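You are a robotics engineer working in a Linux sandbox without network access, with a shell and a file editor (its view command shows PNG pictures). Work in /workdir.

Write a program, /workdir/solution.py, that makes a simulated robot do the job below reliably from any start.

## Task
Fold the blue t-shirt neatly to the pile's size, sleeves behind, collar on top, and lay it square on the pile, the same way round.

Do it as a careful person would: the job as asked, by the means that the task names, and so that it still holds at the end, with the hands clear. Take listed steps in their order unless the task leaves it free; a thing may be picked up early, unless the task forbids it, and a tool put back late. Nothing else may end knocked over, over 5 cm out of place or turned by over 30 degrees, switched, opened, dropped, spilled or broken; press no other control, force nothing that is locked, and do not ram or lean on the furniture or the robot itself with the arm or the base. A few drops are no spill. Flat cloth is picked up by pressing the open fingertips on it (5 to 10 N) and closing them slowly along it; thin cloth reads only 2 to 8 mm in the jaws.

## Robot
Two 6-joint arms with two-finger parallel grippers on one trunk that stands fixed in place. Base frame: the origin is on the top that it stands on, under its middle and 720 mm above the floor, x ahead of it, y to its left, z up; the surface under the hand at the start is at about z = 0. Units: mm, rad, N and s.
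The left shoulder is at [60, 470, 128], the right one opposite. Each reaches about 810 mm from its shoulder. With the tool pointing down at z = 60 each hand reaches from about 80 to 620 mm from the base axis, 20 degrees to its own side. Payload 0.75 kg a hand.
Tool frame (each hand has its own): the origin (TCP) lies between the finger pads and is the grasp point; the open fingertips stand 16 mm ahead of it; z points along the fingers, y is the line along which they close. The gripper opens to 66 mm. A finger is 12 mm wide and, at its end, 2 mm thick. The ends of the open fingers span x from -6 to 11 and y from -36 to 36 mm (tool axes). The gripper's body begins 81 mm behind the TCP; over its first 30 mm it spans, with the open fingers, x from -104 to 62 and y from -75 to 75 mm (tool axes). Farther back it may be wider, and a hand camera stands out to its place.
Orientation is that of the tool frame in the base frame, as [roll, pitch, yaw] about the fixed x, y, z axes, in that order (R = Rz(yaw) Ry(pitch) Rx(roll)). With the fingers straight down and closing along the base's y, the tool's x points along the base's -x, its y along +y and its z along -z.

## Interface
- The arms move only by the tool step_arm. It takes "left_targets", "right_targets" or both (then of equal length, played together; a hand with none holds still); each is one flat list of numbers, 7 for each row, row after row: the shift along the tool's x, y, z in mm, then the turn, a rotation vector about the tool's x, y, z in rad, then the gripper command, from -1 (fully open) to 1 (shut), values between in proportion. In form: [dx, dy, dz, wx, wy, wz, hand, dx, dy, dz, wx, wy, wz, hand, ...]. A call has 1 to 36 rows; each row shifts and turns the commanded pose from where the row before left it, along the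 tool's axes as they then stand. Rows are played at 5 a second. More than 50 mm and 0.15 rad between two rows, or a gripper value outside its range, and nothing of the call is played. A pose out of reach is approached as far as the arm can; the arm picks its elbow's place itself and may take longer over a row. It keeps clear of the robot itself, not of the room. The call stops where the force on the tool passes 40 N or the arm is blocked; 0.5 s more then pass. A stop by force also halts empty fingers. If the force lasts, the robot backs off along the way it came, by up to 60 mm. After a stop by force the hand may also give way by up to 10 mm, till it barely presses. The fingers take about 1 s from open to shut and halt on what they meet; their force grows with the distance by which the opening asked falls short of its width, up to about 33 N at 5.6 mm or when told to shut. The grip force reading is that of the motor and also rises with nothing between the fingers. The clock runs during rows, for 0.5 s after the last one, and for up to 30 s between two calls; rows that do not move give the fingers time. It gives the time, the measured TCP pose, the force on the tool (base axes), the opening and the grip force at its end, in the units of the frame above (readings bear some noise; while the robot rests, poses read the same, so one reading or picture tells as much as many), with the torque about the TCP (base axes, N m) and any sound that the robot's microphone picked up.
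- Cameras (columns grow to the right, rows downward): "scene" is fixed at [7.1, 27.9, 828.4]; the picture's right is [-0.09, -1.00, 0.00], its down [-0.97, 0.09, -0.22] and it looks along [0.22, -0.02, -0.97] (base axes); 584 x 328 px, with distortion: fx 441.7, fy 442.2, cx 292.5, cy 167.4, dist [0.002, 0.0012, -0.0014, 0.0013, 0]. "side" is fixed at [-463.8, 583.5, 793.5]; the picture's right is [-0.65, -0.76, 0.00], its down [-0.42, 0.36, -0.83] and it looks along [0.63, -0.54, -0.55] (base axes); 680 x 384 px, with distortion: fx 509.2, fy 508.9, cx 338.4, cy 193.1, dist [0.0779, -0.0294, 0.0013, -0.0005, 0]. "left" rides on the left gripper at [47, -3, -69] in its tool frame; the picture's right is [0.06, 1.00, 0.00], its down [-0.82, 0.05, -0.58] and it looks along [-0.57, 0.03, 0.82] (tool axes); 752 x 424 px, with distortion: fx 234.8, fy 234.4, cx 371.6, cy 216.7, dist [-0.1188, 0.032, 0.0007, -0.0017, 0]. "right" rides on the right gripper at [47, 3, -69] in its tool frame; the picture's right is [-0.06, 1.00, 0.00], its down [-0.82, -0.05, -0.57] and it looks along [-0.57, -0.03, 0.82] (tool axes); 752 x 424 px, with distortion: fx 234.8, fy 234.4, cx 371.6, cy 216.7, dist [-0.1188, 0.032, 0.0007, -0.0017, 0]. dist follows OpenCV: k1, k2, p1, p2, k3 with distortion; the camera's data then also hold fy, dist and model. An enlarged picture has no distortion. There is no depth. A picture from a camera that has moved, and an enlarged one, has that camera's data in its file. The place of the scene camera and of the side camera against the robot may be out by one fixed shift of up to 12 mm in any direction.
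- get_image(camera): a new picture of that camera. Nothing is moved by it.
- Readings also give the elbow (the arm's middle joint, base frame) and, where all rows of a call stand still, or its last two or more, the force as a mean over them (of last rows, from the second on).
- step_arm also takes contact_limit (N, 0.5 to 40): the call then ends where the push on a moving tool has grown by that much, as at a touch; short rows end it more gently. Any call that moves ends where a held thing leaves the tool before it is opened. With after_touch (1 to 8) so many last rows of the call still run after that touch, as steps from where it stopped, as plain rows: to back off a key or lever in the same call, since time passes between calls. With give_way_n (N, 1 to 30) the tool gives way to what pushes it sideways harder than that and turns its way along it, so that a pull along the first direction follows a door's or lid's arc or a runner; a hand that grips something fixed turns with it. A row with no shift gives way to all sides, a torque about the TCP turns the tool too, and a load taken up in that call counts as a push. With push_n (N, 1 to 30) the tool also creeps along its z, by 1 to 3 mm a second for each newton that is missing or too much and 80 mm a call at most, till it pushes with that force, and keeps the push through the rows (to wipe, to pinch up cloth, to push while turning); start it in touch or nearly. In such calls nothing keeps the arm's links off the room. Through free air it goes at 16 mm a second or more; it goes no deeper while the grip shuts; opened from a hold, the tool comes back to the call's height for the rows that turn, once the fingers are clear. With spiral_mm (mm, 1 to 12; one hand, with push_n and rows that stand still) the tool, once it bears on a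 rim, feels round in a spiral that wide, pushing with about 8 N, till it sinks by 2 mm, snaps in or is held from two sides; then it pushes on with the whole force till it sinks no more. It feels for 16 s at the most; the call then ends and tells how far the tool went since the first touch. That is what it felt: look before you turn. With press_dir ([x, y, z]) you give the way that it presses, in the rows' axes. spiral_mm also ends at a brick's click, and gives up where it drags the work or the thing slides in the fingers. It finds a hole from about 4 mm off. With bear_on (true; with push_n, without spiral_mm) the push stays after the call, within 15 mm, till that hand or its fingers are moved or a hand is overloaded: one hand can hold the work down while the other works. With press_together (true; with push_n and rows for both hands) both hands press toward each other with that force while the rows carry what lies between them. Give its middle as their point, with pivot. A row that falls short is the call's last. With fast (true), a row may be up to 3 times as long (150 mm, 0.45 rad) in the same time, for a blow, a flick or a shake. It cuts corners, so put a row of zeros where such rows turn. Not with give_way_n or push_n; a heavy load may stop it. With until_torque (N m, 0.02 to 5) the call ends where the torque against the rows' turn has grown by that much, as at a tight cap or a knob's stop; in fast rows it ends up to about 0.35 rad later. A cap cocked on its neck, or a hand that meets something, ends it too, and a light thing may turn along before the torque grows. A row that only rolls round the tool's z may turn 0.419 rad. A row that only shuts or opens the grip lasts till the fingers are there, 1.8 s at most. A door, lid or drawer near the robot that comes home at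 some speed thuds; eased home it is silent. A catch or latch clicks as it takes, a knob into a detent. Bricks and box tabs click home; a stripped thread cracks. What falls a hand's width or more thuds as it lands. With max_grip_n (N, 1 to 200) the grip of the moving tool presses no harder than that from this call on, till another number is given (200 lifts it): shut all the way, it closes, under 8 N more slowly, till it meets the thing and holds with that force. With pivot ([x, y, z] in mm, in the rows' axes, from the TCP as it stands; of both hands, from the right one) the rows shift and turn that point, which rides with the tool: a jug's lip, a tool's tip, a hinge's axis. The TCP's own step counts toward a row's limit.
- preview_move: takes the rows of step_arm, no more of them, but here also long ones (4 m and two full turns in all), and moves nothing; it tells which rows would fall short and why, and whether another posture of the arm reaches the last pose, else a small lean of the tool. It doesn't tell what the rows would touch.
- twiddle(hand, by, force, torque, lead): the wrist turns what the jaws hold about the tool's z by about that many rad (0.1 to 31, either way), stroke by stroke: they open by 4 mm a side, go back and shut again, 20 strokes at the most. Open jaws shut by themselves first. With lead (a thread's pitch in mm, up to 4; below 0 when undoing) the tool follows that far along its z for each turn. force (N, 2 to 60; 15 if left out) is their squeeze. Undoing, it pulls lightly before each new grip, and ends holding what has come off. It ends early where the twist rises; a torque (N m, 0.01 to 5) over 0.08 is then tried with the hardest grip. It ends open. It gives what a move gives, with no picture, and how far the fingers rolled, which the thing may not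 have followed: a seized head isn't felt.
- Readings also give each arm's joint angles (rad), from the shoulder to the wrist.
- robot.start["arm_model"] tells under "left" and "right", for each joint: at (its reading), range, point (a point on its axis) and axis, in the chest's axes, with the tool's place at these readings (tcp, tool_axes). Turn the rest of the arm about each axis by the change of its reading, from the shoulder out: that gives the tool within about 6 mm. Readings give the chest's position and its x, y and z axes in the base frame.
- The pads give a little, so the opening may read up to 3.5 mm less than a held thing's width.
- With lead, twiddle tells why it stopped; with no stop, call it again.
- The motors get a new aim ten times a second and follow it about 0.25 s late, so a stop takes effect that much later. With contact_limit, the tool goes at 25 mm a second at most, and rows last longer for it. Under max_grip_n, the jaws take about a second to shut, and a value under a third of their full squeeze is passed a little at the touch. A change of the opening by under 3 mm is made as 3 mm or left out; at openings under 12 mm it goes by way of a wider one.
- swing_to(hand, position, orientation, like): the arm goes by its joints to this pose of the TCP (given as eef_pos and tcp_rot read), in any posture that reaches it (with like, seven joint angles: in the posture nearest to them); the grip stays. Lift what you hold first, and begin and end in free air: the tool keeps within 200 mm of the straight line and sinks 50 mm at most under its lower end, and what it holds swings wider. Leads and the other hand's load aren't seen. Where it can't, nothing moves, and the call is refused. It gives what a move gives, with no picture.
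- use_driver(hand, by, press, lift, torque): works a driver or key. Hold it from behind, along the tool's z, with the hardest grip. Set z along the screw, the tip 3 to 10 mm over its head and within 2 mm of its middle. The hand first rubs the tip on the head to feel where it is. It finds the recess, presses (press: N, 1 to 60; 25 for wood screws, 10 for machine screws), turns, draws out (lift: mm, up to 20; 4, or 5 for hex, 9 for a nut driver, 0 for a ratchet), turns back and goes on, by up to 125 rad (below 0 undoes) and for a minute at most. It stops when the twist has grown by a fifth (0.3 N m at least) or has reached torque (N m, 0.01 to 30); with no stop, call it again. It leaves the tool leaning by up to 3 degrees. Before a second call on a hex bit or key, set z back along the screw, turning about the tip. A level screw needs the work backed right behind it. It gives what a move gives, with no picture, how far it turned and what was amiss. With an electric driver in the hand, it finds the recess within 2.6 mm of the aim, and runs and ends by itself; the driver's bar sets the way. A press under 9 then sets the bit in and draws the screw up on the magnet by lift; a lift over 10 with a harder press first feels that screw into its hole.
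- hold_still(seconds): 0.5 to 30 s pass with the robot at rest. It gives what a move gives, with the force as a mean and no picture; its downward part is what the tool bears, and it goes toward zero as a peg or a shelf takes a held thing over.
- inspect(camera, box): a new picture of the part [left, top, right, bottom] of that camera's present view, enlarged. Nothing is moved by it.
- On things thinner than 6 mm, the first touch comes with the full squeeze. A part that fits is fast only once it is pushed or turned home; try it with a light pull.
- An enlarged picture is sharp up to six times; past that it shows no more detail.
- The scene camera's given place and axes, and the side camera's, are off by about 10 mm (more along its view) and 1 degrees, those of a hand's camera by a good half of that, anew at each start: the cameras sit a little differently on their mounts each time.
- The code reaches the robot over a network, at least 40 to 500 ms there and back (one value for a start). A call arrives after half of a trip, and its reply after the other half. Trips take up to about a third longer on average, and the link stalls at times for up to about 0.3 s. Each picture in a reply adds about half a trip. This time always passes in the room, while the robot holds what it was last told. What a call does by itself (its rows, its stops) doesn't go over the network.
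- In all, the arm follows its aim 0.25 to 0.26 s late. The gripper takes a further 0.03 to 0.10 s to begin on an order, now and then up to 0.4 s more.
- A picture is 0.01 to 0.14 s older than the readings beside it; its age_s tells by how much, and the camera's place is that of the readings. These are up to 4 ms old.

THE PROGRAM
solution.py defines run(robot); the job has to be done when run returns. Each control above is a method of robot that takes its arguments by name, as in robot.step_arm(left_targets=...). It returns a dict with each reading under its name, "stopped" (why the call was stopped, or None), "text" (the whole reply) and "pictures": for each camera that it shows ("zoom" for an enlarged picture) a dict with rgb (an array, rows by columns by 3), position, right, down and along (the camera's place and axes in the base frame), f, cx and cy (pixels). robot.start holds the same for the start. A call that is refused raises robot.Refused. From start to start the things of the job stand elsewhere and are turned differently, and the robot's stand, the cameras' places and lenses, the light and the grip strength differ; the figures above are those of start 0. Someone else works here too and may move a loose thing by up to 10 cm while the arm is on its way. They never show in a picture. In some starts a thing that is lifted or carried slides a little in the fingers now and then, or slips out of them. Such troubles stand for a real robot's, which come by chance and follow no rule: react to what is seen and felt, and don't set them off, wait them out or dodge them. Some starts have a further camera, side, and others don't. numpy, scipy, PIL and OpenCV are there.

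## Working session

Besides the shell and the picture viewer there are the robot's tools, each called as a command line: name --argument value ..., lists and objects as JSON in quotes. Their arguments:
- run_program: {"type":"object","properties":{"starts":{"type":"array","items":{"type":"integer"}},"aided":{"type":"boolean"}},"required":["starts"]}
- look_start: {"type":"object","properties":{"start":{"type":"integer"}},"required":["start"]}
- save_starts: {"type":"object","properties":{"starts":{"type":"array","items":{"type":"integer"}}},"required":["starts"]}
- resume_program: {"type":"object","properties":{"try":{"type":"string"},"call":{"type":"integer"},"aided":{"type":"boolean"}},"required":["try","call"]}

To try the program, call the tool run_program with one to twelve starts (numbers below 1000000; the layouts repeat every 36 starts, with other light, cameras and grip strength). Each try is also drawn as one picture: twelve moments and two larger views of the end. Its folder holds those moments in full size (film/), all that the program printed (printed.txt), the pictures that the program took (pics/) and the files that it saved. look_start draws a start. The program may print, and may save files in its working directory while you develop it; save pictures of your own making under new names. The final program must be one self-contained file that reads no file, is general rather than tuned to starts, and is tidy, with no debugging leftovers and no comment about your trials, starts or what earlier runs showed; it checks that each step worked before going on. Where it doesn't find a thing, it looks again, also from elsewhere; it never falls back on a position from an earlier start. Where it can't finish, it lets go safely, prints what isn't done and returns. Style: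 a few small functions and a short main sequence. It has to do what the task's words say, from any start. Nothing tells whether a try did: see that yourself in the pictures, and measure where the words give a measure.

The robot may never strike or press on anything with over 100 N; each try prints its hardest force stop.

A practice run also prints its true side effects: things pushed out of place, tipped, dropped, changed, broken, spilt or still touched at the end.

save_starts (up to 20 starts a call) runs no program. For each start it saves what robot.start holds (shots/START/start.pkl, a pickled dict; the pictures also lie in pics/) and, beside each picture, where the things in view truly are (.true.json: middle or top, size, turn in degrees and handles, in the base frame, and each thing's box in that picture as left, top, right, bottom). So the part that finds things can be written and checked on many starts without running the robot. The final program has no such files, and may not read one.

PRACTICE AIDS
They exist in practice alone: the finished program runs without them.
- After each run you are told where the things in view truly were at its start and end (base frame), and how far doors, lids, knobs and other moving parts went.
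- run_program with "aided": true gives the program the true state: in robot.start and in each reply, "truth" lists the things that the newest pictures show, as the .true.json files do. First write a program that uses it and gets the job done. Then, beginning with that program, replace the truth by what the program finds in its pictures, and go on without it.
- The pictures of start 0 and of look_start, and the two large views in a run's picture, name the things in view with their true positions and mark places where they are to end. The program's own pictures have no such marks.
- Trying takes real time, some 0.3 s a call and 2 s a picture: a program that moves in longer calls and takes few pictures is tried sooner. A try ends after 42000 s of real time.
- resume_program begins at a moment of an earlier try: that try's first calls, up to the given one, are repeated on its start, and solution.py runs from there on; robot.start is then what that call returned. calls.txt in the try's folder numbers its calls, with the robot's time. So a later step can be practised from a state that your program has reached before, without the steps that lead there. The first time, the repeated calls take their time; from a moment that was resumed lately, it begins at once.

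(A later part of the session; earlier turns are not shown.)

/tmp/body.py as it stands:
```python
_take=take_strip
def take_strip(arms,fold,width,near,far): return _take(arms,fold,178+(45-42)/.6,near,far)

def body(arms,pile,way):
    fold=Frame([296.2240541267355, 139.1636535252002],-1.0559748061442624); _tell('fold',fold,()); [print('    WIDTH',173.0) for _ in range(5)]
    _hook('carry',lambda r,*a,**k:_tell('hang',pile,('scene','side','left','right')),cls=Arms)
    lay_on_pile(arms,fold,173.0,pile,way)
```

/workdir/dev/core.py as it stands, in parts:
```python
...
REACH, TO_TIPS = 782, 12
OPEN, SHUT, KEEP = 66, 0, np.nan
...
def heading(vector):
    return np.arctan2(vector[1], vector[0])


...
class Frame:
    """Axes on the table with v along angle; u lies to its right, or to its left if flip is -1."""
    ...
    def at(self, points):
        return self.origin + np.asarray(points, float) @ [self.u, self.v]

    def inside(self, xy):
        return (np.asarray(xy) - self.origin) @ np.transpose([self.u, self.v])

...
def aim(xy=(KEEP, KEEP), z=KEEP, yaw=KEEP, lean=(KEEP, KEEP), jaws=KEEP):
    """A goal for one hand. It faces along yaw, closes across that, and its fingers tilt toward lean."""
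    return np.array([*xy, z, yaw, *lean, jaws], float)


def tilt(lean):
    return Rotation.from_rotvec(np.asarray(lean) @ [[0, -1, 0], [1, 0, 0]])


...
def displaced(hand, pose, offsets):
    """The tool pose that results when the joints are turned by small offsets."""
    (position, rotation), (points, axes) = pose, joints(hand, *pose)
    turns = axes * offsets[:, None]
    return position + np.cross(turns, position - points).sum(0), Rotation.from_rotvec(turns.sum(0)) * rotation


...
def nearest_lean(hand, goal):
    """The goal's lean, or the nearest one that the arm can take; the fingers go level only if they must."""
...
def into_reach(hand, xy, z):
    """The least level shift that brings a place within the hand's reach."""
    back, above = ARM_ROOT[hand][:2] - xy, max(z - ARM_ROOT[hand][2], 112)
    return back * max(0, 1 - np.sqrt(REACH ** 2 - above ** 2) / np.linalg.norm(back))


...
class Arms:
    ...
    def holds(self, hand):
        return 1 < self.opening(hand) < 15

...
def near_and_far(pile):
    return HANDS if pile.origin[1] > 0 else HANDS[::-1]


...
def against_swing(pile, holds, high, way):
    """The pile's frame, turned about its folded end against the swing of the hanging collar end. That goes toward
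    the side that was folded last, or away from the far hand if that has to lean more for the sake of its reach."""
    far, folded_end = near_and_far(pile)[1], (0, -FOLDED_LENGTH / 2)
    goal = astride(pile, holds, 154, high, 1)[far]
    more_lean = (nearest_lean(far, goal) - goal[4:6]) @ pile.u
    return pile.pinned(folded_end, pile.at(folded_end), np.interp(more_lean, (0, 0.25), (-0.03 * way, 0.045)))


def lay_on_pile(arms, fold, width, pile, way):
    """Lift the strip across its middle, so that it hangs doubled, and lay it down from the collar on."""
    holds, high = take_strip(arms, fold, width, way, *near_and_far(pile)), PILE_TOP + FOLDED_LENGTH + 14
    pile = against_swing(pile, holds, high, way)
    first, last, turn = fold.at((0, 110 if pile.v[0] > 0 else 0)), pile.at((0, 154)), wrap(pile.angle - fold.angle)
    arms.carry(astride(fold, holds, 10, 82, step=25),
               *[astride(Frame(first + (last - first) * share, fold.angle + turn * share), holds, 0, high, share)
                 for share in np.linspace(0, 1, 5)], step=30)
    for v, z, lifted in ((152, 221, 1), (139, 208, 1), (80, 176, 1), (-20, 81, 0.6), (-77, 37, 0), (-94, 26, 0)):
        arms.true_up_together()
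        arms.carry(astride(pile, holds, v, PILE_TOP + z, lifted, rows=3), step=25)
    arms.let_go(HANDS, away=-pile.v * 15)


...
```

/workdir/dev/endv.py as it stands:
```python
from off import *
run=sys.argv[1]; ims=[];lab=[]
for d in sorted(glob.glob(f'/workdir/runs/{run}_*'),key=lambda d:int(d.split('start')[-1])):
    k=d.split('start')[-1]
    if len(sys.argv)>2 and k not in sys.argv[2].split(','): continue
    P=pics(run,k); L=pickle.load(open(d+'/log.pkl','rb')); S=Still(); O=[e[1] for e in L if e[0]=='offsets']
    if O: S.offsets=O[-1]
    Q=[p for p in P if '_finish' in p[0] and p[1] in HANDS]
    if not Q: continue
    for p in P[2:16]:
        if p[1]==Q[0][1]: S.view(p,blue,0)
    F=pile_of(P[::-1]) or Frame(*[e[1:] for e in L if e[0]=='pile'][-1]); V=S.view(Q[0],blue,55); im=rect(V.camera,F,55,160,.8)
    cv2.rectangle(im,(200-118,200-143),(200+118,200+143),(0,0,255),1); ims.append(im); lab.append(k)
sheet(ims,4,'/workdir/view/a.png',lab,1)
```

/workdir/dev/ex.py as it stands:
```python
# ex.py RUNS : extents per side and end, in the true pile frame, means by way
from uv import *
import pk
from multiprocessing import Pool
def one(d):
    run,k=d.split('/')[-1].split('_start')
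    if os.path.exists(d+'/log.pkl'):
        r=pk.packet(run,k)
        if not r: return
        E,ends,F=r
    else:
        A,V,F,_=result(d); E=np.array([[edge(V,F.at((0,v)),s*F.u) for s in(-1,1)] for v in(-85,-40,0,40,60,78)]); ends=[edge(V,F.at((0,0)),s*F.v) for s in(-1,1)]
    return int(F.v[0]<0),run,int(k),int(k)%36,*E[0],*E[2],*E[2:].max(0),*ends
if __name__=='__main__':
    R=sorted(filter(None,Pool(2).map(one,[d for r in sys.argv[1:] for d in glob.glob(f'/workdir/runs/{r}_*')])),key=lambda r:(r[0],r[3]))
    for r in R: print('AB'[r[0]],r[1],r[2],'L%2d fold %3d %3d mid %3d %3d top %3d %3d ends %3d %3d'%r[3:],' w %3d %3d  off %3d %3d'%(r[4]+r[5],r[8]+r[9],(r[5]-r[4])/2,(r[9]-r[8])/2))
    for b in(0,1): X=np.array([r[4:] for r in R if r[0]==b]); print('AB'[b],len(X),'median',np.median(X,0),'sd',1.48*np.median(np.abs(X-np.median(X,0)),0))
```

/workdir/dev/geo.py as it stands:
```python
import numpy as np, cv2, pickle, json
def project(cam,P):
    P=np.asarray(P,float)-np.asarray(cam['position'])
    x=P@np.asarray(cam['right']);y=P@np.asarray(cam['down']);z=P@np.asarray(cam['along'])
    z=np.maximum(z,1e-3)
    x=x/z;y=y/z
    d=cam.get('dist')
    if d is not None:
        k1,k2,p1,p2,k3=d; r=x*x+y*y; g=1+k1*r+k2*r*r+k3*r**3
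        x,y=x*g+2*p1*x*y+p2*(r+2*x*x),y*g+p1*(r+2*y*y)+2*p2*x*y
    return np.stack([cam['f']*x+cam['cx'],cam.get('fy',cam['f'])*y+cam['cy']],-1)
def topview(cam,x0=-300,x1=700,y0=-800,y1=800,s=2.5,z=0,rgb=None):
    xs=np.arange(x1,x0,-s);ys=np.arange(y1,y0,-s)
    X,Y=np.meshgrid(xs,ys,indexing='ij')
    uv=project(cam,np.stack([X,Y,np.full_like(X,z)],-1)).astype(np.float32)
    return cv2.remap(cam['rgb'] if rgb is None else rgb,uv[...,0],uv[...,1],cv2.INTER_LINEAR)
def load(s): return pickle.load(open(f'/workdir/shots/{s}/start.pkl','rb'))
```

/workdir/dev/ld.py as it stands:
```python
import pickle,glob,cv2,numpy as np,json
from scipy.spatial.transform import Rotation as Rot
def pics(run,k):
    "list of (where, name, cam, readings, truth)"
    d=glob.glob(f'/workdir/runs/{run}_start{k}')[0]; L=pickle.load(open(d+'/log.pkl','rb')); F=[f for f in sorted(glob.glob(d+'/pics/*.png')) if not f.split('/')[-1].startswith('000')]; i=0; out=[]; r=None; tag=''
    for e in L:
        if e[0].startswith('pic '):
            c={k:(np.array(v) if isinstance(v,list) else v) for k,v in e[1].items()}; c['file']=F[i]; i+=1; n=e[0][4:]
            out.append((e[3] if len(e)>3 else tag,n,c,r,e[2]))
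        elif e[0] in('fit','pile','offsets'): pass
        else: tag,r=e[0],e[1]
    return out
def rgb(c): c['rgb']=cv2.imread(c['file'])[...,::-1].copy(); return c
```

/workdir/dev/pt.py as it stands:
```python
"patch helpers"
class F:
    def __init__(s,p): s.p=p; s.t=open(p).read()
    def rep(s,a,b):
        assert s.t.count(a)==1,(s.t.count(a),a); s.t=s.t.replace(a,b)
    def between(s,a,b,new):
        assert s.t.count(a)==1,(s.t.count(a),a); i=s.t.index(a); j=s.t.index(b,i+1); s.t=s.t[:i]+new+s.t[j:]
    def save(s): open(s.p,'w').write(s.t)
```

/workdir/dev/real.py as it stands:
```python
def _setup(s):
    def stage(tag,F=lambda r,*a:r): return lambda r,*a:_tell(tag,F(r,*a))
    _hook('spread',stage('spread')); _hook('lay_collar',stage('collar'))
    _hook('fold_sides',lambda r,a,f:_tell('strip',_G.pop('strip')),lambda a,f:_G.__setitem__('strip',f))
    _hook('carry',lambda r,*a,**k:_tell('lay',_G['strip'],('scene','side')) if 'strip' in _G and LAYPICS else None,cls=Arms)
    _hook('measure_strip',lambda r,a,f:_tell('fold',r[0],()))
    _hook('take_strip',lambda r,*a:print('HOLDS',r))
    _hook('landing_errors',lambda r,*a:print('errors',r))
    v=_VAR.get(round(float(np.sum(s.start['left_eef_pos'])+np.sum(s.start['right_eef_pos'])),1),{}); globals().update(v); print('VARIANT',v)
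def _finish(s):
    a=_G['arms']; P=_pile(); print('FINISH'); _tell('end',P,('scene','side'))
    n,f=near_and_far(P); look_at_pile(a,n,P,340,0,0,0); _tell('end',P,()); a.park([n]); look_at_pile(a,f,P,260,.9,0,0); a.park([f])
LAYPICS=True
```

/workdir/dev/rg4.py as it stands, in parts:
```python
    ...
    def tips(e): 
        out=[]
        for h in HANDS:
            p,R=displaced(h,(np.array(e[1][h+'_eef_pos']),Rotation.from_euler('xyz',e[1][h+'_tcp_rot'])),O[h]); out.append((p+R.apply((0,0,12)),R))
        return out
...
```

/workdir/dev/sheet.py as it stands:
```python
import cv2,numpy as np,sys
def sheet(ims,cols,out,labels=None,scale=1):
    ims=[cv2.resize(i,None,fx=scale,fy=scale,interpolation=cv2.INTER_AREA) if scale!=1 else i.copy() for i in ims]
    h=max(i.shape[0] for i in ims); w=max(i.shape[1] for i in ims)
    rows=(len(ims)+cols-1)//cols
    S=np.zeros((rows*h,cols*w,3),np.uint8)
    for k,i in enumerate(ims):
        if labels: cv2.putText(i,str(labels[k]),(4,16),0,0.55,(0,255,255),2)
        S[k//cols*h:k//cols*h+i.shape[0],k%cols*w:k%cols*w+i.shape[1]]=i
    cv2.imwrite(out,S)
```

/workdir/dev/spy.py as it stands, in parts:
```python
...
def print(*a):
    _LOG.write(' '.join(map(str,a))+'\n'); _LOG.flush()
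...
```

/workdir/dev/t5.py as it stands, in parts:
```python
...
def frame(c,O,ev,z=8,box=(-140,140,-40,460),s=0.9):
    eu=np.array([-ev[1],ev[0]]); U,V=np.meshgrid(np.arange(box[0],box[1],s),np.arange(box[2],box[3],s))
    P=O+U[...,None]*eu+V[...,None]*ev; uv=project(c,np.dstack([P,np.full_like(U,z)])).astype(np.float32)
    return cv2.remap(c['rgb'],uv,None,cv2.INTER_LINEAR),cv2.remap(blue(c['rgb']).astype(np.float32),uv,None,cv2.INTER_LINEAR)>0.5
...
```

```bash
cd /workdir/dev; cat rs2.py; cat hv.py; cat mk.py; sed -n 140,200p spy.py; ls *.py | tr '\n' ' '
```

```text
"rs2.py RUN START 'extra code' -> solution.py that redoes lay_on_pile from the logged fold frame; prints the call to resume at"
import sys,pickle,re,subprocess,numpy as np
run,k=sys.argv[1:3]; d=f'/workdir/runs/{run}_start{k}'; L=pickle.load(open(d+'/log.pkl','rb')); T=open(d+'/log.txt').read()
call=int(re.findall(r'^(\d+) lay_on_pile',T,re.M)[0])-1; w=[float(x) for x in re.findall(r'WIDTH ([\d.]+)',T)][4]
g=[e for e in L if e[0].startswith('lay_on_pile')][0][2]; P=[e[1:] for e in L if e[0]=='pile'][-1]; hs=('left','right') if P[0][1]>0 else ('right','left')
tip=lambda a:a[:2]+12*np.sin(np.linalg.norm(a[4:6]))*a[4:6]/np.linalg.norm(a[4:6])
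n,f=tip(g[hs[0]]),tip(g[hs[1]]); ang=np.arctan2(*(n-f)[::-1])+np.pi/2
open('/tmp/body.py','w').write((open(sys.argv[3]).read() if len(sys.argv)>3 else '')+'''
def body(arms,pile,way):
    fold=Frame(%r,%r); _tell('fold',fold,()); [print('    WIDTH',%r) for _ in range(5)]
    _hook('carry',lambda r,*a,**k:_tell('hang',pile,('scene','side','left','right')),cls=Arms)
    lay_on_pile(arms,fold,%r,pile,way)
'''%(((n+f)/2).tolist(),float(ang),w,w))
subprocess.run(['python3','rs.py',run,k,'/tmp/body.py']); print('resume',f'{run}_start{k}','call',call,'width',w)
from off import *
# pictures taken during the hang: hv.py RUN START stages
run,k=sys.argv[1:3]; P=[p for p in pics(run,k) if 'lay_on_pile' in p[0]]; n=len({p[1] for p in P}); I=[]
for s in map(int,sys.argv[3].split(',')):
    for p in P[n*s:n*s+n]:
        c=rgb(p[2]); im=c['rgb'][...,::-1]
        if p[1] in HANDS: im=cv2.resize(im[:,164:588],(400,400))
        else:
            t=[x for x in p[4] if 'blue' in x['name']][0]; q=project(c,t['centre']); im=cv2.resize(cv2.getRectSubPix(im.copy(),(200 if p[1]=='scene' else 160,)*2,tuple(map(float,q))),(400,400),interpolation=cv2.INTER_CUBIC)
        I.append(im)
sheet(I,n,'../view/a.png')
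"mk.py 'starts:dict' ... -> dev solution with per-start variants"
import sys,pickle,numpy as np
V={}
for a in sys.argv[1:]:
    ks,d=a.split(':',1)
    for k in ks.split(','):
        s=pickle.load(open(f'/workdir/shots/{k}/start.pkl','rb')); V.setdefault(round(float(np.sum(s['left_eef_pos'])+np.sum(s['right_eef_pos'])),1),{}).update(eval('dict(%s)'%d))
open('/workdir/solution.py','w').write(''.join(open(f).read() for f in('core.py','spy.py','real.py'))+'_VAR=%r\n'%V)
all.py av.py b1.py b2.py b3.py bu.py c1.py c2.py c3.py c4.py c5.py cf.py cm.py cmp.py core.py core_v1.py core_v10.py core_v11.py core_v12.py core_v13.py core_v14.py core_v15.py core_v16.py core_v17.py core_v18.py core_v19.py core_v2.py core_v3.py core_v4.py core_v5.py core_v6.py core_v7.py core_v8.py core_v9.py cv1.py e10.py e11.py e12.py e2.py e3.py e4.py e5.py e6.py e7.py e8.py e9.py el.py endv.py er.py ex.py exa.py exb.py f1.py fake.py first.py fl.py fr.py fr2.py g1.py g2.py g3.py g4.py g5.py geo.py gh.py ghost.py grips.py gs.py gv.py gw.py h1.py h2.py hg.py hp.py hv.py j1.py k1.py k10.py k2.py k3.py k4.py k5.py k6.py k7.py k8.py k9.py kc.py kin.py lay.py ld.py le.py leans.py lg.py lib0.py lib1.py lv.py lv43.py ly.py m1.py m2.py mk.py mo.py mo2.py mo3.py mo4.py mo5.py mo6.py mp.py mv.py nk.py nl.py o1.py o2.py o3.py of.py off.py oldblue.py p1.py p13.py p14.py p15.py p16.py p17.py p18.py p19.py pk.py pm.py probe.py probe2.py pt.py pv.py q1.py q10.py q11.py q2.py q3.py q4.py q5.py q6.py q7.py q8.py q9.py r1.py real.py rg.py rg2.py rg3.py rg4.py rs.py rs2.py see.py seg.py sf.py sh.py sheet.py show.py shv.py shv2.py sl.py sp.py spy.py stv.py sv.py sw.py sw2.py sw3.py sw4.py sw5.py sw6.py sw7.py sz.py t1.py t2.py t3.py t4.py t5.py tb.py tn.py tops.py tp.py us.py uv.py wr.py wv.py x43.py x44.py yw.py 
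```

```bash
cd /workdir/dev; cat rs.py; cat > b4.py <<'EOF'
import os
MORE={'near':0.45,'far':0.2}
def astride(frame, holds, v, z, lifted=0.0, jaws=KEEP, **pace):
    goals, least = {}, 0
    for hand, (u, lean) in holds.items():
        inward = -np.sign(u) * frame.u
        goals[hand] = aim(frame.at((u, v)), z, heading(inward), inward * max(lean + MORE['near' if u>0 else 'far'] * lifted, least), jaws)
        taken = nearest_lean(hand, goals[hand])
        goals[hand][:3] += tilt(taken).apply((0, 0, TO_TIPS))
        least = 1.2 - taken @ inward
    shift = sum(into_reach(hand, goal[:2], goal[2]) for hand, goal in goals.items())
    for goal in goals.values():
        goal[:2] += shift
    return dict(goals, **pace)
EOF
python3 rs2.py 047 406 b4.py
```

```text
"rs.py RUN START 'body' [core] -> solution.py that restores offsets/pile and runs body(arms,pile,way)"
import sys,pickle,re,numpy as np
run,k,body=sys.argv[1:4]; d=f'/workdir/runs/{run}_start{k}'; L=pickle.load(open(d+'/log.pkl','rb')); T=open(d+'/log.txt').read()
O=[e[1] for e in L if e[0]=='offsets'][-1]; P=[e[1:] for e in L if e[0]=='pile'][-1]
M=[[float(x) for x in m.split(',')] for m in re.findall(r'array\(\[(.*?)\]\)',re.findall(r'MOUNT (.*)',T)[-1])]
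s=open(sys.argv[4] if len(sys.argv)>4 else 'core.py').read()+open('spy.py').read()+open('real.py').read()+'_VAR={}\n'
s+='''
def fold_shirt(arms):
    arms.offsets={h:np.array(o) for h,o in %r.items()}; arms.mounts={h:np.array(m) for h,m in zip(HANDS,%r)}
    for h in HANDS: arms.take_measured(h,arms.opening(h))
    pile=Frame(%r,%r); way=-np.sign(pile.v[0]); _G['pile']=pile; _REC.append(('offsets',dict(arms.offsets))); _REC.append(('pile',pile.origin,pile.angle))
    body(arms,pile,way)
'''%({h:o.tolist() for h,o in O.items()},M,P[0].tolist(),float(P[1]))
open('/workdir/solution.py','w').write(s+open(body).read())
resume 047_start406 call 116 width 173.0
```

resume_program --try "047_start406" --call 116 --aided true

```text
start 406: the program ran to its end; ended at 214 s after 44 calls; force stops 0; side effects: none; picture: runs/048_start406/film.png
truly, at the start (base frame, mm): blue t-shirt middle [193.0, -71.0, 25.0], its own corners (two of the hem, then the upper outer ends) [[223.0, -99.0, 2.0], [204.0, -38.0, 39.0], [212.0, 36.0, 18.0], [203.0, -188.0, 1.0]], the middle of its top edge [102.0, 23.0, 5.0], 23% lying open; folded t-shirt middle [231.0, 267.0, 31.0], turned 85.0 degrees; folded t-shirt middle [221.0, 268.0, 10.0], turned 82.0 degrees
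truly, at the end (base frame, mm): blue t-shirt middle [246.0, 273.0, 59.0], its own corners (two of the hem, then the upper outer ends) [[191.0, 247.0, 45.0], [201.0, 280.0, 51.0], [180.0, 292.0, 43.0], [193.0, 283.0, 74.0]], the middle of its top edge [126.0, 303.0, 43.0], 29% lying open; folded t-shirt middle [231.0, 267.0, 31.0], turned 85.0 degrees; folded t-shirt middle [221.0, 268.0, 10.0], turned 82.0 degrees
```

```bash
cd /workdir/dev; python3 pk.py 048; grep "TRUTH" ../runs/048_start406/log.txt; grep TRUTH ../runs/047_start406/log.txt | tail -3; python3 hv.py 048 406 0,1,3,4
```

```text
048 406 B strip [173, 173, 173] widths [178 180 187 197 194 191] extent [ 84 117] 201 ends [113 110] 223
  TRUTH fold [[-50, -187, 6], [25, -187, 2], [-64, 126, 1], [34, 128, 19], [0, 231, 2]] top 29.0 corners [[-89, -183], [84, -184], [53, 237], [-91, 214]]
  TRUTH hang [[-27, 138, 94], [3, 124, 104], [6, 160, 107], [4, 170, 135], [15, 204, 62]] top 294.0 corners [[21, 96], [92, 194], [-58, 210], [-81, 147]]
  TRUTH hang [[-27, 129, 83], [1, 118, 93], [6, 156, 96], [1, 164, 124], [13, 198, 51]] top 284.0 corners [[77, 125], [88, 193], [-59, 201], [-82, 140]]
  TRUTH hang [[-29, 110, 70], [1, 102, 78], [3, 139, 82], [-2, 146, 109], [10, 174, 35]] top 269.0 corners [[-62, 94], [86, 122], [78, 190], [-61, 182]]
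  TRUTH hang [[-29, 63, 43], [2, 52, 46], [3, 86, 50], [-1, 93, 79], [12, 134, 7]] top 237.0 corners [[76, 53], [90, 121], [-57, 145], [-84, 70]]
  TRUTH hang [[-29, 63, 43], [4, 54, 46], [0, 81, 43], [2, 83, 66], [14, 125, 3]] top 146.0 corners [[80, -38], [95, 117], [-74, 137], [-93, -27]]
  TRUTH hang [[-27, 46, 45], [5, 36, 49], [15, 61, 44], [9, 49, 73], [24, 114, 32]] top 99.0 corners [[80, -93], [112, 83], [-76, 108], [-92, -81]]
  TRUTH hang [[-26, 32, 46], [7, 25, 52], [19, 48, 44], [11, 33, 75], [26, 102, 43]] top 89.0 corners [[80, -110], [114, 67], [-67, 96], [-92, -95]]
  TRUTH end [[-23, 38, 45], [10, 31, 51], [20, 53, 43], [13, 39, 74], [27, 108, 43]] top 84.0 corners [[88, -115], [117, 73], [-73, 97], [-89, -95]]
  TRUTH end [[-23, 38, 45], [10, 31, 51], [20, 53, 43], [13, 39, 74], [27, 108, 43]] top 84.0 corners [[88, -115], [117, 73], [-73, 97], [-89, -95]]
  TRUTH fold [[-50, -187, 6], [25, -187, 2], [-64, 126, 1], [34, 128, 19], [0, 231, 2]] top 29.0 corners [[-89, -183], [84, -184], [53, 237], [-91, 214]]
  TRUTH end [[-26, 51, 44], [15, 46, 48], [4, 59, 45], [13, 46, 67], [22, 109, 43]] top 78.0 corners [[89, -114], [104, 83], [-100, 82], [-80, -108]]
  TRUTH end [[-26, 51, 44], [15, 46, 48], [4, 59, 45], [13, 46, 67], [22, 109, 43]] top 78.0 corners [[89, -114], [104, 83], [-100, 82], [-80, -108]]
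```

View /workdir/view/a.png

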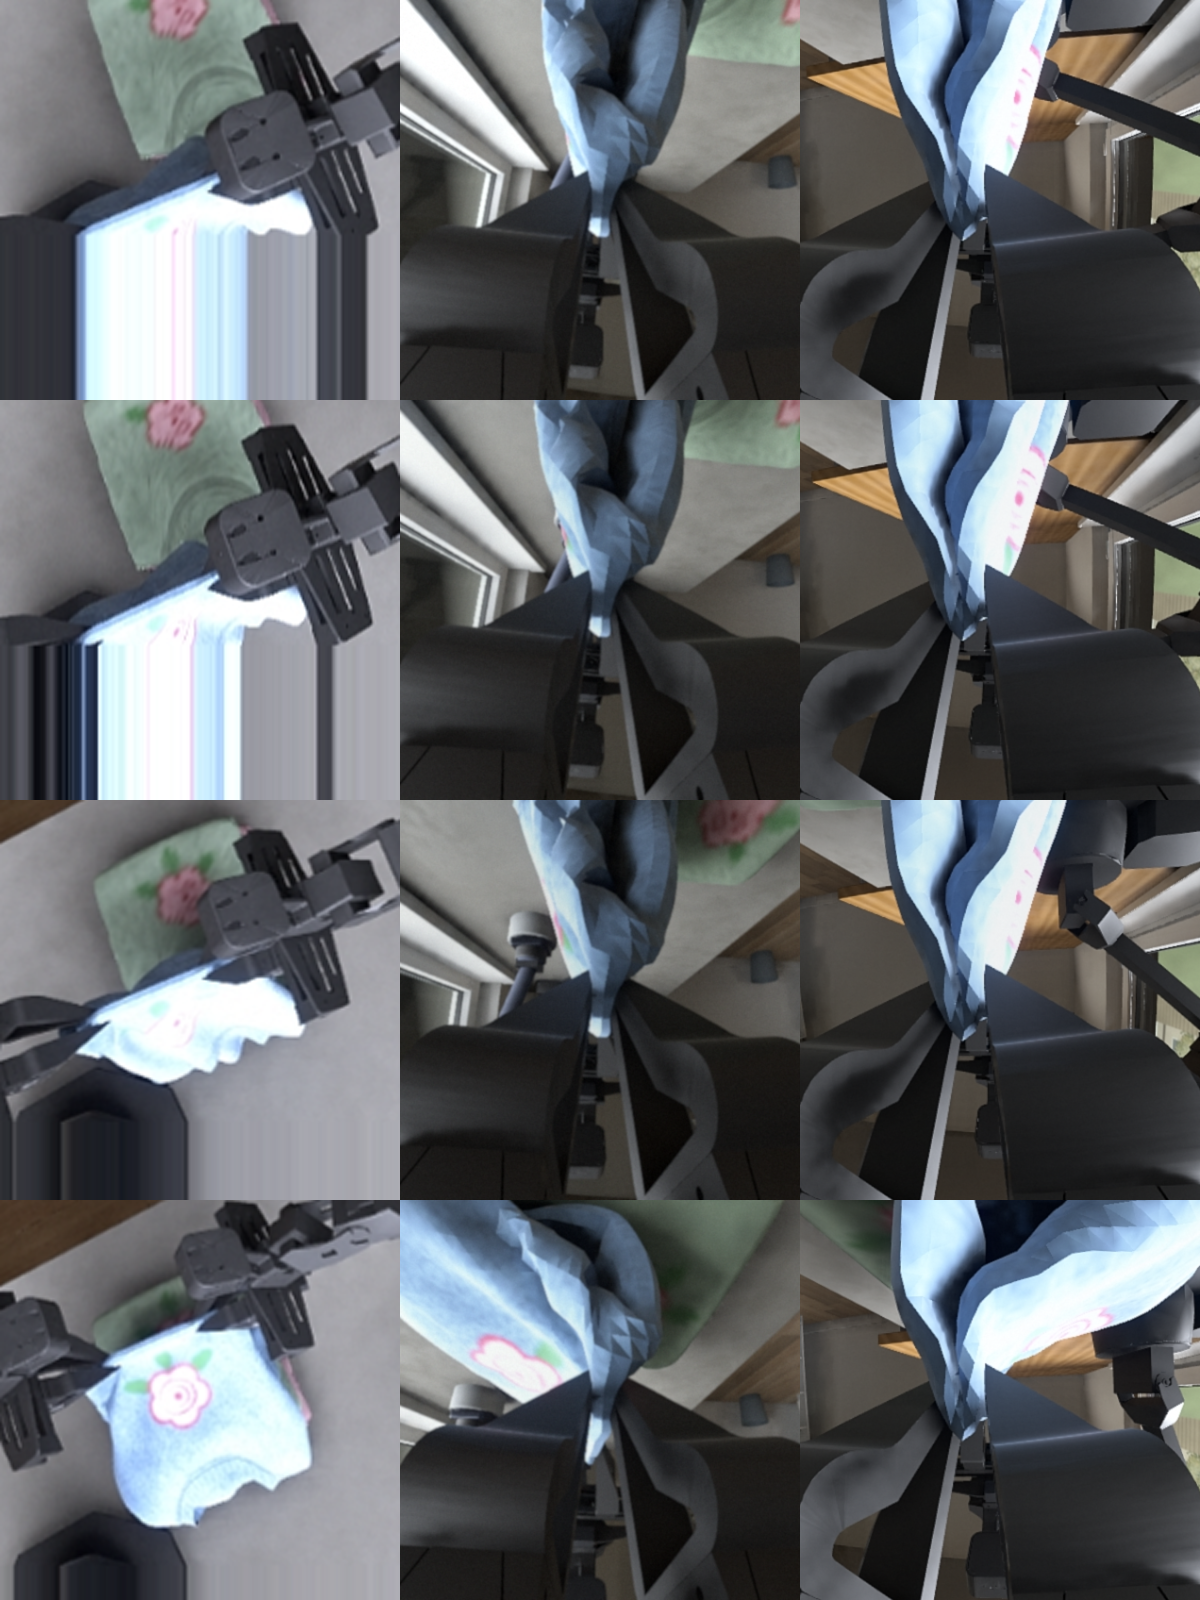

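```bash
cd /workdir/dev; sed -i "s/^MORE=.*/MORE={'near':0.2,'far':0.2}/" b4.py; python3 rs2.py 047 406 b4.py
```

```text
resume 047_start406 call 116 width 173.0
```

resume_program --try "047_start406" --call 116 --aided true

```text
start 406: the program ran to its end; ended at 208 s after 44 calls; force stops 0; side effects: none; picture: runs/049_start406/film.png
truly, at the start (base frame, mm): blue t-shirt middle [193.0, -71.0, 25.0], its own corners (two of the hem, then the upper outer ends) [[223.0, -99.0, 2.0], [204.0, -38.0, 39.0], [212.0, 36.0, 18.0], [203.0, -188.0, 1.0]], the middle of its top edge [102.0, 23.0, 5.0], 23% lying open; folded t-shirt middle [231.0, 267.0, 31.0], turned 85.0 degrees; folded t-shirt middle [221.0, 268.0, 10.0], turned 82.0 degrees
truly, at the end (base frame, mm): blue t-shirt middle [245.0, 270.0, 58.0], its own corners (two of the hem, then the upper outer ends) [[175.0, 244.0, 45.0], [189.0, 283.0, 55.0], [173.0, 277.0, 48.0], [192.0, 280.0, 75.0]], the middle of its top edge [128.0, 302.0, 43.0], 29% lying open; folded t-shirt middle [231.0, 267.0, 31.0], turned 85.0 degrees; folded t-shirt middle [221.0, 268.0, 10.0], turned 82.0 degrees
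```

```bash
cd /workdir/dev; python3 pk.py 049; grep "TRUTH" ../runs/049_start406/log.txt; sed -i "s/^MORE=.*/MORE={'near':0.35,'far':0.35}/" b4.py; python3 rs2.py 047 406 b4.py
```

```text
049 406 B strip [173, 173, 173] widths [173 176 188 197 194 190] extent [ 85 112] 197 ends [117 108] 225
  TRUTH fold [[-50, -187, 6], [25, -187, 2], [-64, 126, 1], [34, 128, 19], [0, 231, 2]] top 29.0 corners [[-89, -183], [84, -184], [53, 237], [-91, 214]]
  TRUTH hang [[-21, 138, 93], [13, 128, 101], [8, 156, 112], [14, 184, 136], [27, 199, 62]] top 296.0 corners [[56, 107], [98, 192], [-57, 211], [-80, 150]]
  TRUTH hang [[-23, 125, 83], [11, 123, 88], [5, 147, 100], [8, 174, 124], [21, 193, 50]] top 283.0 corners [[81, 125], [96, 193], [-69, 187], [-60, 105]]
  TRUTH hang [[-23, 111, 71], [8, 113, 76], [4, 136, 88], [5, 163, 112], [24, 177, 40]] top 271.0 corners [[-62, 91], [82, 117], [76, 204], [-69, 173]]
  TRUTH hang [[-24, 62, 43], [8, 60, 44], [2, 80, 53], [5, 107, 79], [14, 132, 6]] top 237.0 corners [[79, 54], [95, 119], [-67, 132], [-64, 39]]
  TRUTH hang [[-25, 63, 44], [15, 59, 49], [0, 78, 42], [6, 93, 69], [17, 126, 3]] top 146.0 corners [[79, -42], [104, 105], [-75, 129], [-92, -26]]
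  TRUTH hang [[-31, 57, 44], [10, 47, 57], [-1, 67, 47], [6, 51, 75], [21, 114, 34]] top 99.0 corners [[80, -93], [110, 87], [-74, 111], [-94, -82]]
  TRUTH hang [[-29, 48, 45], [11, 37, 56], [3, 53, 49], [8, 34, 76], [25, 101, 43]] top 86.0 corners [[81, -108], [113, 69], [-86, 86], [-94, -95]]
  TRUTH end [[-28, 54, 45], [12, 43, 55], [5, 59, 48], [10, 40, 75], [26, 106, 43]] top 83.0 corners [[74, -117], [115, 76], [-85, 91], [-89, -99]]
  TRUTH end [[-28, 54, 45], [12, 43, 55], [5, 59, 48], [10, 40, 75], [26, 106, 43]] top 83.0 corners [[74, -117], [115, 76], [-85, 91], [-89, -99]]
resume 047_start406 call 116 width 173.0
```

resume_program --try "047_start406" --call 116 --aided true

```text
start 406: the program ran to its end; ended at 208 s after 44 calls; force stops 0; side effects: none; picture: runs/050_start406/film.png
truly, at the start (base frame, mm): blue t-shirt middle [193.0, -71.0, 25.0], its own corners (two of the hem, then the upper outer ends) [[223.0, -99.0, 2.0], [204.0, -38.0, 39.0], [212.0, 36.0, 18.0], [203.0, -188.0, 1.0]], the middle of its top edge [102.0, 23.0, 5.0], 23% lying open; folded t-shirt middle [231.0, 267.0, 31.0], turned 85.0 degrees; folded t-shirt middle [221.0, 268.0, 10.0], turned 82.0 degrees
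truly, at the end (base frame, mm): blue t-shirt middle [247.0, 269.0, 60.0], its own corners (two of the hem, then the upper outer ends) [[189.0, 258.0, 50.0], [200.0, 273.0, 54.0], [175.0, 275.0, 45.0], [195.0, 289.0, 75.0]], the middle of its top edge [129.0, 297.0, 43.0], 28% lying open; folded t-shirt middle [231.0, 267.0, 31.0], turned 85.0 degrees; folded t-shirt middle [221.0, 268.0, 10.0], turned 82.0 degrees
```

```bash
cd /workdir/dev; python3 pk.py 050; grep "TRUTH" ../runs/050_start406/log.txt
```

```text
050 406 B strip [173, 173, 173] widths [174 175 188 199 192 189] extent [ 86 113] 199 ends [115 105] 220
  TRUTH fold [[-50, -187, 6], [25, -187, 2], [-64, 126, 1], [34, 128, 19], [0, 231, 2]] top 29.0 corners [[-89, -183], [84, -184], [53, 237], [-91, 214]]
  TRUTH hang [[-5, 131, 97], [11, 123, 102], [6, 148, 114], [15, 178, 141], [11, 190, 60]] top 294.0 corners [[28, 95], [93, 189], [-58, 192], [-78, 154]]
  TRUTH hang [[3, 126, 82], [14, 123, 91], [10, 148, 101], [15, 178, 129], [16, 201, 53]] top 285.0 corners [[34, 94], [88, 154], [56, 213], [-78, 143]]
  TRUTH hang [[-1, 110, 69], [12, 108, 78], [9, 132, 87], [14, 163, 114], [20, 183, 38]] top 271.0 corners [[31, 77], [87, 141], [57, 206], [-79, 131]]
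  TRUTH hang [[-15, 52, 47], [2, 43, 48], [-4, 72, 57], [8, 101, 88], [-10, 130, 15]] top 240.0 corners [[-60, 32], [80, 61], [71, 118], [-74, 115]]
  TRUTH hang [[-12, 56, 46], [8, 44, 44], [-2, 69, 43], [14, 87, 67], [12, 142, 7]] top 143.0 corners [[75, -43], [88, 113], [-70, 128], [-90, -23]]
  TRUTH hang [[-13, 48, 49], [2, 38, 52], [-1, 64, 45], [16, 47, 74], [18, 117, 37]] top 98.0 corners [[78, -93], [68, 121], [-85, 102], [-93, -75]]
  TRUTH hang [[-13, 35, 51], [1, 26, 55], [1, 51, 46], [17, 30, 75], [21, 100, 43]] top 88.0 corners [[78, -112], [72, 102], [-91, 82], [-92, -91]]
  TRUTH end [[-13, 41, 50], [3, 31, 54], [3, 56, 45], [19, 38, 75], [21, 104, 43]] top 84.0 corners [[86, -117], [73, 110], [-92, 86], [-82, -110]]
  TRUTH end [[-13, 41, 50], [3, 31, 54], [3, 56, 45], [19, 38, 75], [21, 104, 43]] top 84.0 corners [[86, -117], [73, 110], [-92, 86], [-82, -110]]
```

```bash
cd /workdir/dev; cat > lw.py <<'EOF'
from off import *
for a in sys.argv[1:]:
    run,k=a.split(':'); d=f'/workdir/runs/{run}_start{k}'; L=pickle.load(open(d+'/log.pkl','rb')); O=[e[1] for e in L if e[0]=='offsets'][-1]
    F=Frame(*[e[1:] for e in L if e[0]=='pile'][-1]); hs=near_and_far(F); print(a,'L',int(k)%36)
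    E=[e for e in L if e[0].startswith('lay_on_pile') and 'let_go' not in e[0]]; i=max(i for i,e in enumerate(E) if 'take_strip' in e[0])
    for j,e in enumerate(E[i:]):
        T=[displaced(h,(np.array(e[1][h+'_eef_pos']),Rotation.from_euler('xyz',e[1][h+'_tcp_rot'])),O[h]) for h in hs]; tips=[p+R.apply((0,0,12)) for p,R in T]
        G=F if j else Frame((tips[0]+tips[1])[:2]/2,heading(tips[0]-tips[1])+np.pi/2); s=''
        for t,(p,R),sg in zip(tips,T,(1,-1)):
            M=np.array([(*G.u,0),(*G.v,0),(0,0,1)])@R.as_matrix(); z,y=M[:,2],M[:,1]
            s+=' | u %4.0f v %4.0f z %3.0f lean %.2f  close: yaw %4.0f roll %4.0f'%(*G.inside(t[:2]),t[2],np.arctan2(-sg*z[0],-z[2]),np.degrees(np.arctan(y[0]/y[1])),np.degrees(np.arctan(y[2]/y[1])))
        print('  ',j,s)
EOF
python3 lw.py 047:365 047:401 045:364 041:352
```

```text
047:365 L 5
   0  | u   39 v    0 z   8 lean 0.54  close: yaw    8 roll    2 | u  -39 v    0 z  13 lean 0.90  close: yaw    4 roll   -1
   1  | u   41 v  144 z 262 lean 0.62  close: yaw   -3 roll    1 | u  -45 v  133 z 270 lean 1.01  close: yaw  -12 roll   15
   2  | u   51 v  160 z 262 lean 0.74  close: yaw    3 roll    3 | u  -35 v  156 z 269 lean 1.09  close: yaw  -15 roll   27
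   3  | u   52 v  150 z 264 lean 0.74  close: yaw    3 roll    3 | u  -36 v  152 z 267 lean 1.03  close: yaw  -14 roll   26
   4  | u   50 v  136 z 249 lean 0.73  close: yaw    1 roll   -0 | u  -36 v  139 z 239 lean 0.96  close: yaw  -11 roll   22
   5  | u   48 v   77 z 220 lean 0.71  close: yaw    1 roll   -1 | u  -39 v   82 z 227 lean 0.93  close: yaw   -3 roll    9
   6  | u   44 v  -22 z 123 lean 0.63  close: yaw    1 roll   -1 | u  -41 v  -23 z 127 lean 0.98  close: yaw    2 roll   -1
   7  | u   38 v  -79 z  81 lean 0.52  close: yaw    1 roll   -1 | u  -39 v  -74 z  89 lean 0.87  close: yaw    2 roll   -1
   8  | u   40 v  -95 z  69 lean 0.51  close: yaw    1 roll   -1 | u  -39 v  -90 z  62 lean 0.84  close: yaw    2 roll   -2
047:401 L 5
   0  | u   41 v   -0 z   7 lean 0.45  close: yaw    8 roll    1 | u  -41 v    0 z  12 lean 0.89  close: yaw    3 roll   -1
   1  | u   47 v  151 z 269 lean 0.57  close: yaw   -1 roll    2 | u  -42 v  142 z 270 lean 1.03  close: yaw  -14 roll   23
   2  | u   52 v  158 z 271 lean 0.54  close: yaw    2 roll    2 | u  -37 v  153 z 265 lean 1.06  close: yaw  -15 roll   28
   3  | u   53 v  152 z 262 lean 0.57  close: yaw    2 roll    3 | u  -36 v  151 z 260 lean 0.99  close: yaw  -13 roll   27
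   4  | u   50 v  137 z 251 lean 0.67  close: yaw    2 roll    2 | u  -37 v  140 z 250 lean 0.93  close: yaw  -10 roll   23
   5  | u   48 v   78 z 218 lean 0.65  close: yaw    1 roll   -0 | u  -39 v   81 z 226 lean 0.89  close: yaw   -3 roll    8
   6  | u   45 v  -21 z 125 lean 0.56  close: yaw    1 roll   -0 | u  -42 v  -19 z 127 lean 0.97  close: yaw    2 roll   -1
   7  | u   42 v  -78 z  78 lean 0.45  close: yaw    1 roll    0 | u  -41 v  -73 z  85 lean 0.86  close: yaw    2 roll   -1
   8  | u   41 v  -97 z  68 lean 0.44  close: yaw    2 roll    0 | u  -43 v  -90 z  67 lean 0.83  close: yaw    2 roll   -1
045:364 L 4
   0  | u   40 v   -0 z   8 lean 0.32  close: yaw    2 roll    1 | u  -40 v   -0 z  13 lean 0.90  close: yaw    3 roll   -1
   1  | u   52 v  155 z 272 lean 0.52  close: yaw    1 roll   -1 | u  -37 v  159 z 274 lean 1.08  close: yaw    1 roll   -1
   2  | u   51 v  150 z 262 lean 0.53  close: yaw    1 roll   -0 | u  -36 v  153 z 261 lean 1.08  close: yaw    1 roll   -1
   3  | u   51 v  137 z 249 lean 0.53  close: yaw    1 roll   -1 | u  -37 v  139 z 250 lean 1.08  close: yaw    1 roll   -1
   4  | u   50 v   78 z 219 lean 0.53  close: yaw    1 roll   -0 | u  -39 v   81 z 220 lean 1.05  close: yaw    2 roll   -1
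   5  | u   45 v  -20 z 122 lean 0.45  close: yaw    1 roll    0 | u  -41 v  -16 z 125 lean 0.92  close: yaw    1 roll   -0
   6  | u   41 v  -78 z  80 lean 0.33  close: yaw    1 roll    0 | u  -42 v  -74 z  79 lean 0.89  close: yaw    1 roll   -0
   7  | u   42 v  -96 z  68 lean 0.33  close: yaw    1 roll    0 | u  -40 v  -90 z  68 lean 0.89  close: yaw    1 roll   -0
041:352 L 28
   0  | u   39 v   -0 z   8 lean 0.33  close: yaw    4 roll    1 | u  -39 v   -0 z  10 lean 0.89  close: yaw    4 roll   -1
   1  | u   38 v  161 z 273 lean 0.51  close: yaw   -2 roll   -0 | u  -50 v  155 z 269 lean 1.28  close: yaw   -6 roll    5
   2  | u   38 v  153 z 265 lean 0.52  close: yaw   -2 roll   -1 | u  -49 v  150 z 259 lean 1.25  close: yaw   -3 roll    2
   3  | u   37 v  139 z 249 lean 0.52  close: yaw   -2 roll   -0 | u  -49 v  138 z 251 lean 1.18  close: yaw   -3 roll    1
   4  | u   38 v   80 z 219 lean 0.52  close: yaw   -2 roll   -0 | u  -46 v   77 z 219 lean 1.08  close: yaw   -1 roll   -1
   5  | u   40 v  -19 z 123 lean 0.44  close: yaw   -2 roll   -0 | u  -46 v  -23 z 125 lean 1.00  close: yaw   -1 roll   -1
   6  | u   41 v  -76 z  79 lean 0.32  close: yaw   -2 roll   -1 | u  -43 v  -77 z  81 lean 0.88  close: yaw   -1 roll   -1
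   7  | u   42 v  -94 z  68 lean 0.32  close: yaw   -2 roll   -0 | u  -43 v  -91 z  66 lean 0.89  close: yaw   -1 roll   -1
```

```bash
cd /workdir/dev; cat > p20.py <<'EOF'
from pt import F
f=F('core.py')
f.rep("goal = astride(pile, holds, 154, high, 1)[far]","goal = astride(pile, holds, 118, high, 1)[far]")
f.rep("pile.at((0, 154)), wrap","pile.at((0, 118)), wrap")
f.rep("((152, 221, 1), (139, 208, 1), (80, 176, 1),","((117, 221, 1), (108, 204, 1), (80, 176, 1),")
f.save()
EOF
python3 p20.py; python3 rs2.py 047 406
```

```text
resume 047_start406 call 116 width 173.0
```

resume_program --try "047_start406" --call 116 --aided true

```text
start 406: the program ran to its end; ended at 209 s after 44 calls; force stops 0; side effects: none; picture: runs/051_start406/film.png
truly, at the start (base frame, mm): blue t-shirt middle [193.0, -71.0, 25.0], its own corners (two of the hem, then the upper outer ends) [[223.0, -99.0, 2.0], [204.0, -38.0, 39.0], [212.0, 36.0, 18.0], [203.0, -188.0, 1.0]], the middle of its top edge [102.0, 23.0, 5.0], 23% lying open; folded t-shirt middle [231.0, 267.0, 31.0], turned 85.0 degrees; folded t-shirt middle [221.0, 268.0, 10.0], turned 82.0 degrees
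truly, at the end (base frame, mm): blue t-shirt middle [246.0, 272.0, 59.0], its own corners (two of the hem, then the upper outer ends) [[183.0, 239.0, 50.0], [191.0, 291.0, 47.0], [173.0, 288.0, 47.0], [192.0, 287.0, 74.0]], the middle of its top edge [128.0, 301.0, 43.0], 29% lying open; folded t-shirt middle [231.0, 267.0, 31.0], turned 85.0 degrees; folded t-shirt middle [221.0, 268.0, 10.0], turned 82.0 degrees
```

```bash
cd /workdir/dev; python3 pk.py 051; grep "TRUTH" ../runs/051_start406/log.txt; python3 endv.py '0[45][0189]' 406 
```

```text
051 406 B strip [173, 173, 173] widths [176 177 186 199 194 190] extent [ 84 115] 199 ends [115 108] 223
  TRUTH fold [[-50, -187, 6], [25, -187, 2], [-64, 126, 1], [34, 128, 19], [0, 231, 2]] top 29.0 corners [[-89, -183], [84, -184], [53, 237], [-91, 214]]
  TRUTH hang [[-27, 99, 95], [12, 101, 99], [11, 126, 112], [12, 140, 137], [18, 164, 60]] top 294.0 corners [[82, 97], [94, 159], [-69, 163], [-62, 82]]
  TRUTH hang [[-26, 88, 84], [10, 91, 89], [9, 118, 101], [10, 132, 125], [18, 155, 49]] top 284.0 corners [[80, 89], [92, 151], [-68, 152], [-61, 72]]
  TRUTH hang [[-30, 74, 67], [5, 78, 71], [6, 106, 82], [7, 120, 107], [11, 138, 29]] top 264.0 corners [[-67, 60], [78, 81], [89, 141], [-72, 139]]
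  TRUTH hang [[-27, 61, 43], [8, 62, 44], [8, 86, 54], [9, 100, 81], [16, 124, 5]] top 236.0 corners [[73, 50], [99, 111], [-66, 135], [-65, 37]]
  TRUTH hang [[-27, 61, 43], [16, 61, 45], [7, 83, 43], [12, 87, 64], [13, 126, 2]] top 143.0 corners [[81, -36], [66, 141], [-77, 132], [-91, -28]]
  TRUTH hang [[-34, 52, 49], [16, 45, 48], [11, 65, 46], [13, 50, 75], [22, 115, 35]] top 98.0 corners [[81, -93], [72, 120], [-82, 105], [-93, -80]]
  TRUTH hang [[-34, 41, 50], [20, 37, 48], [14, 54, 49], [15, 34, 75], [25, 100, 43]] top 89.0 corners [[81, -109], [103, 72], [-81, 91], [-92, -95]]
  TRUTH end [[-32, 45, 50], [20, 42, 47], [16, 60, 47], [17, 41, 74], [25, 106, 43]] top 82.0 corners [[88, -115], [104, 79], [-81, 95], [-77, -108]]
  TRUTH end [[-32, 45, 50], [20, 42, 47], [16, 60, 47], [17, 41, 74], [25, 106, 43]] top 82.0 corners [[88, -115], [104, 79], [-81, 95], [-77, -108]]
```

```bash
cd /workdir/dev; cp core.py core_v20.py; python3 mk.py; for k in 5 21; do python3 fake.py $k 2>/dev/null >/dev/null; grep -c CRASH /tmp/log.txt; grep WARN /tmp/log.txt; done
```

```text
0
WARN take.home_in/polel:-37 take.pinch/polel:-42 take.pinch.press_and_shut/polel:-42 spread/polel:-36 lay_on_pile/basel:-67 lay_on_pile/poler:-14
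0
WARN spread/basel:-42
```

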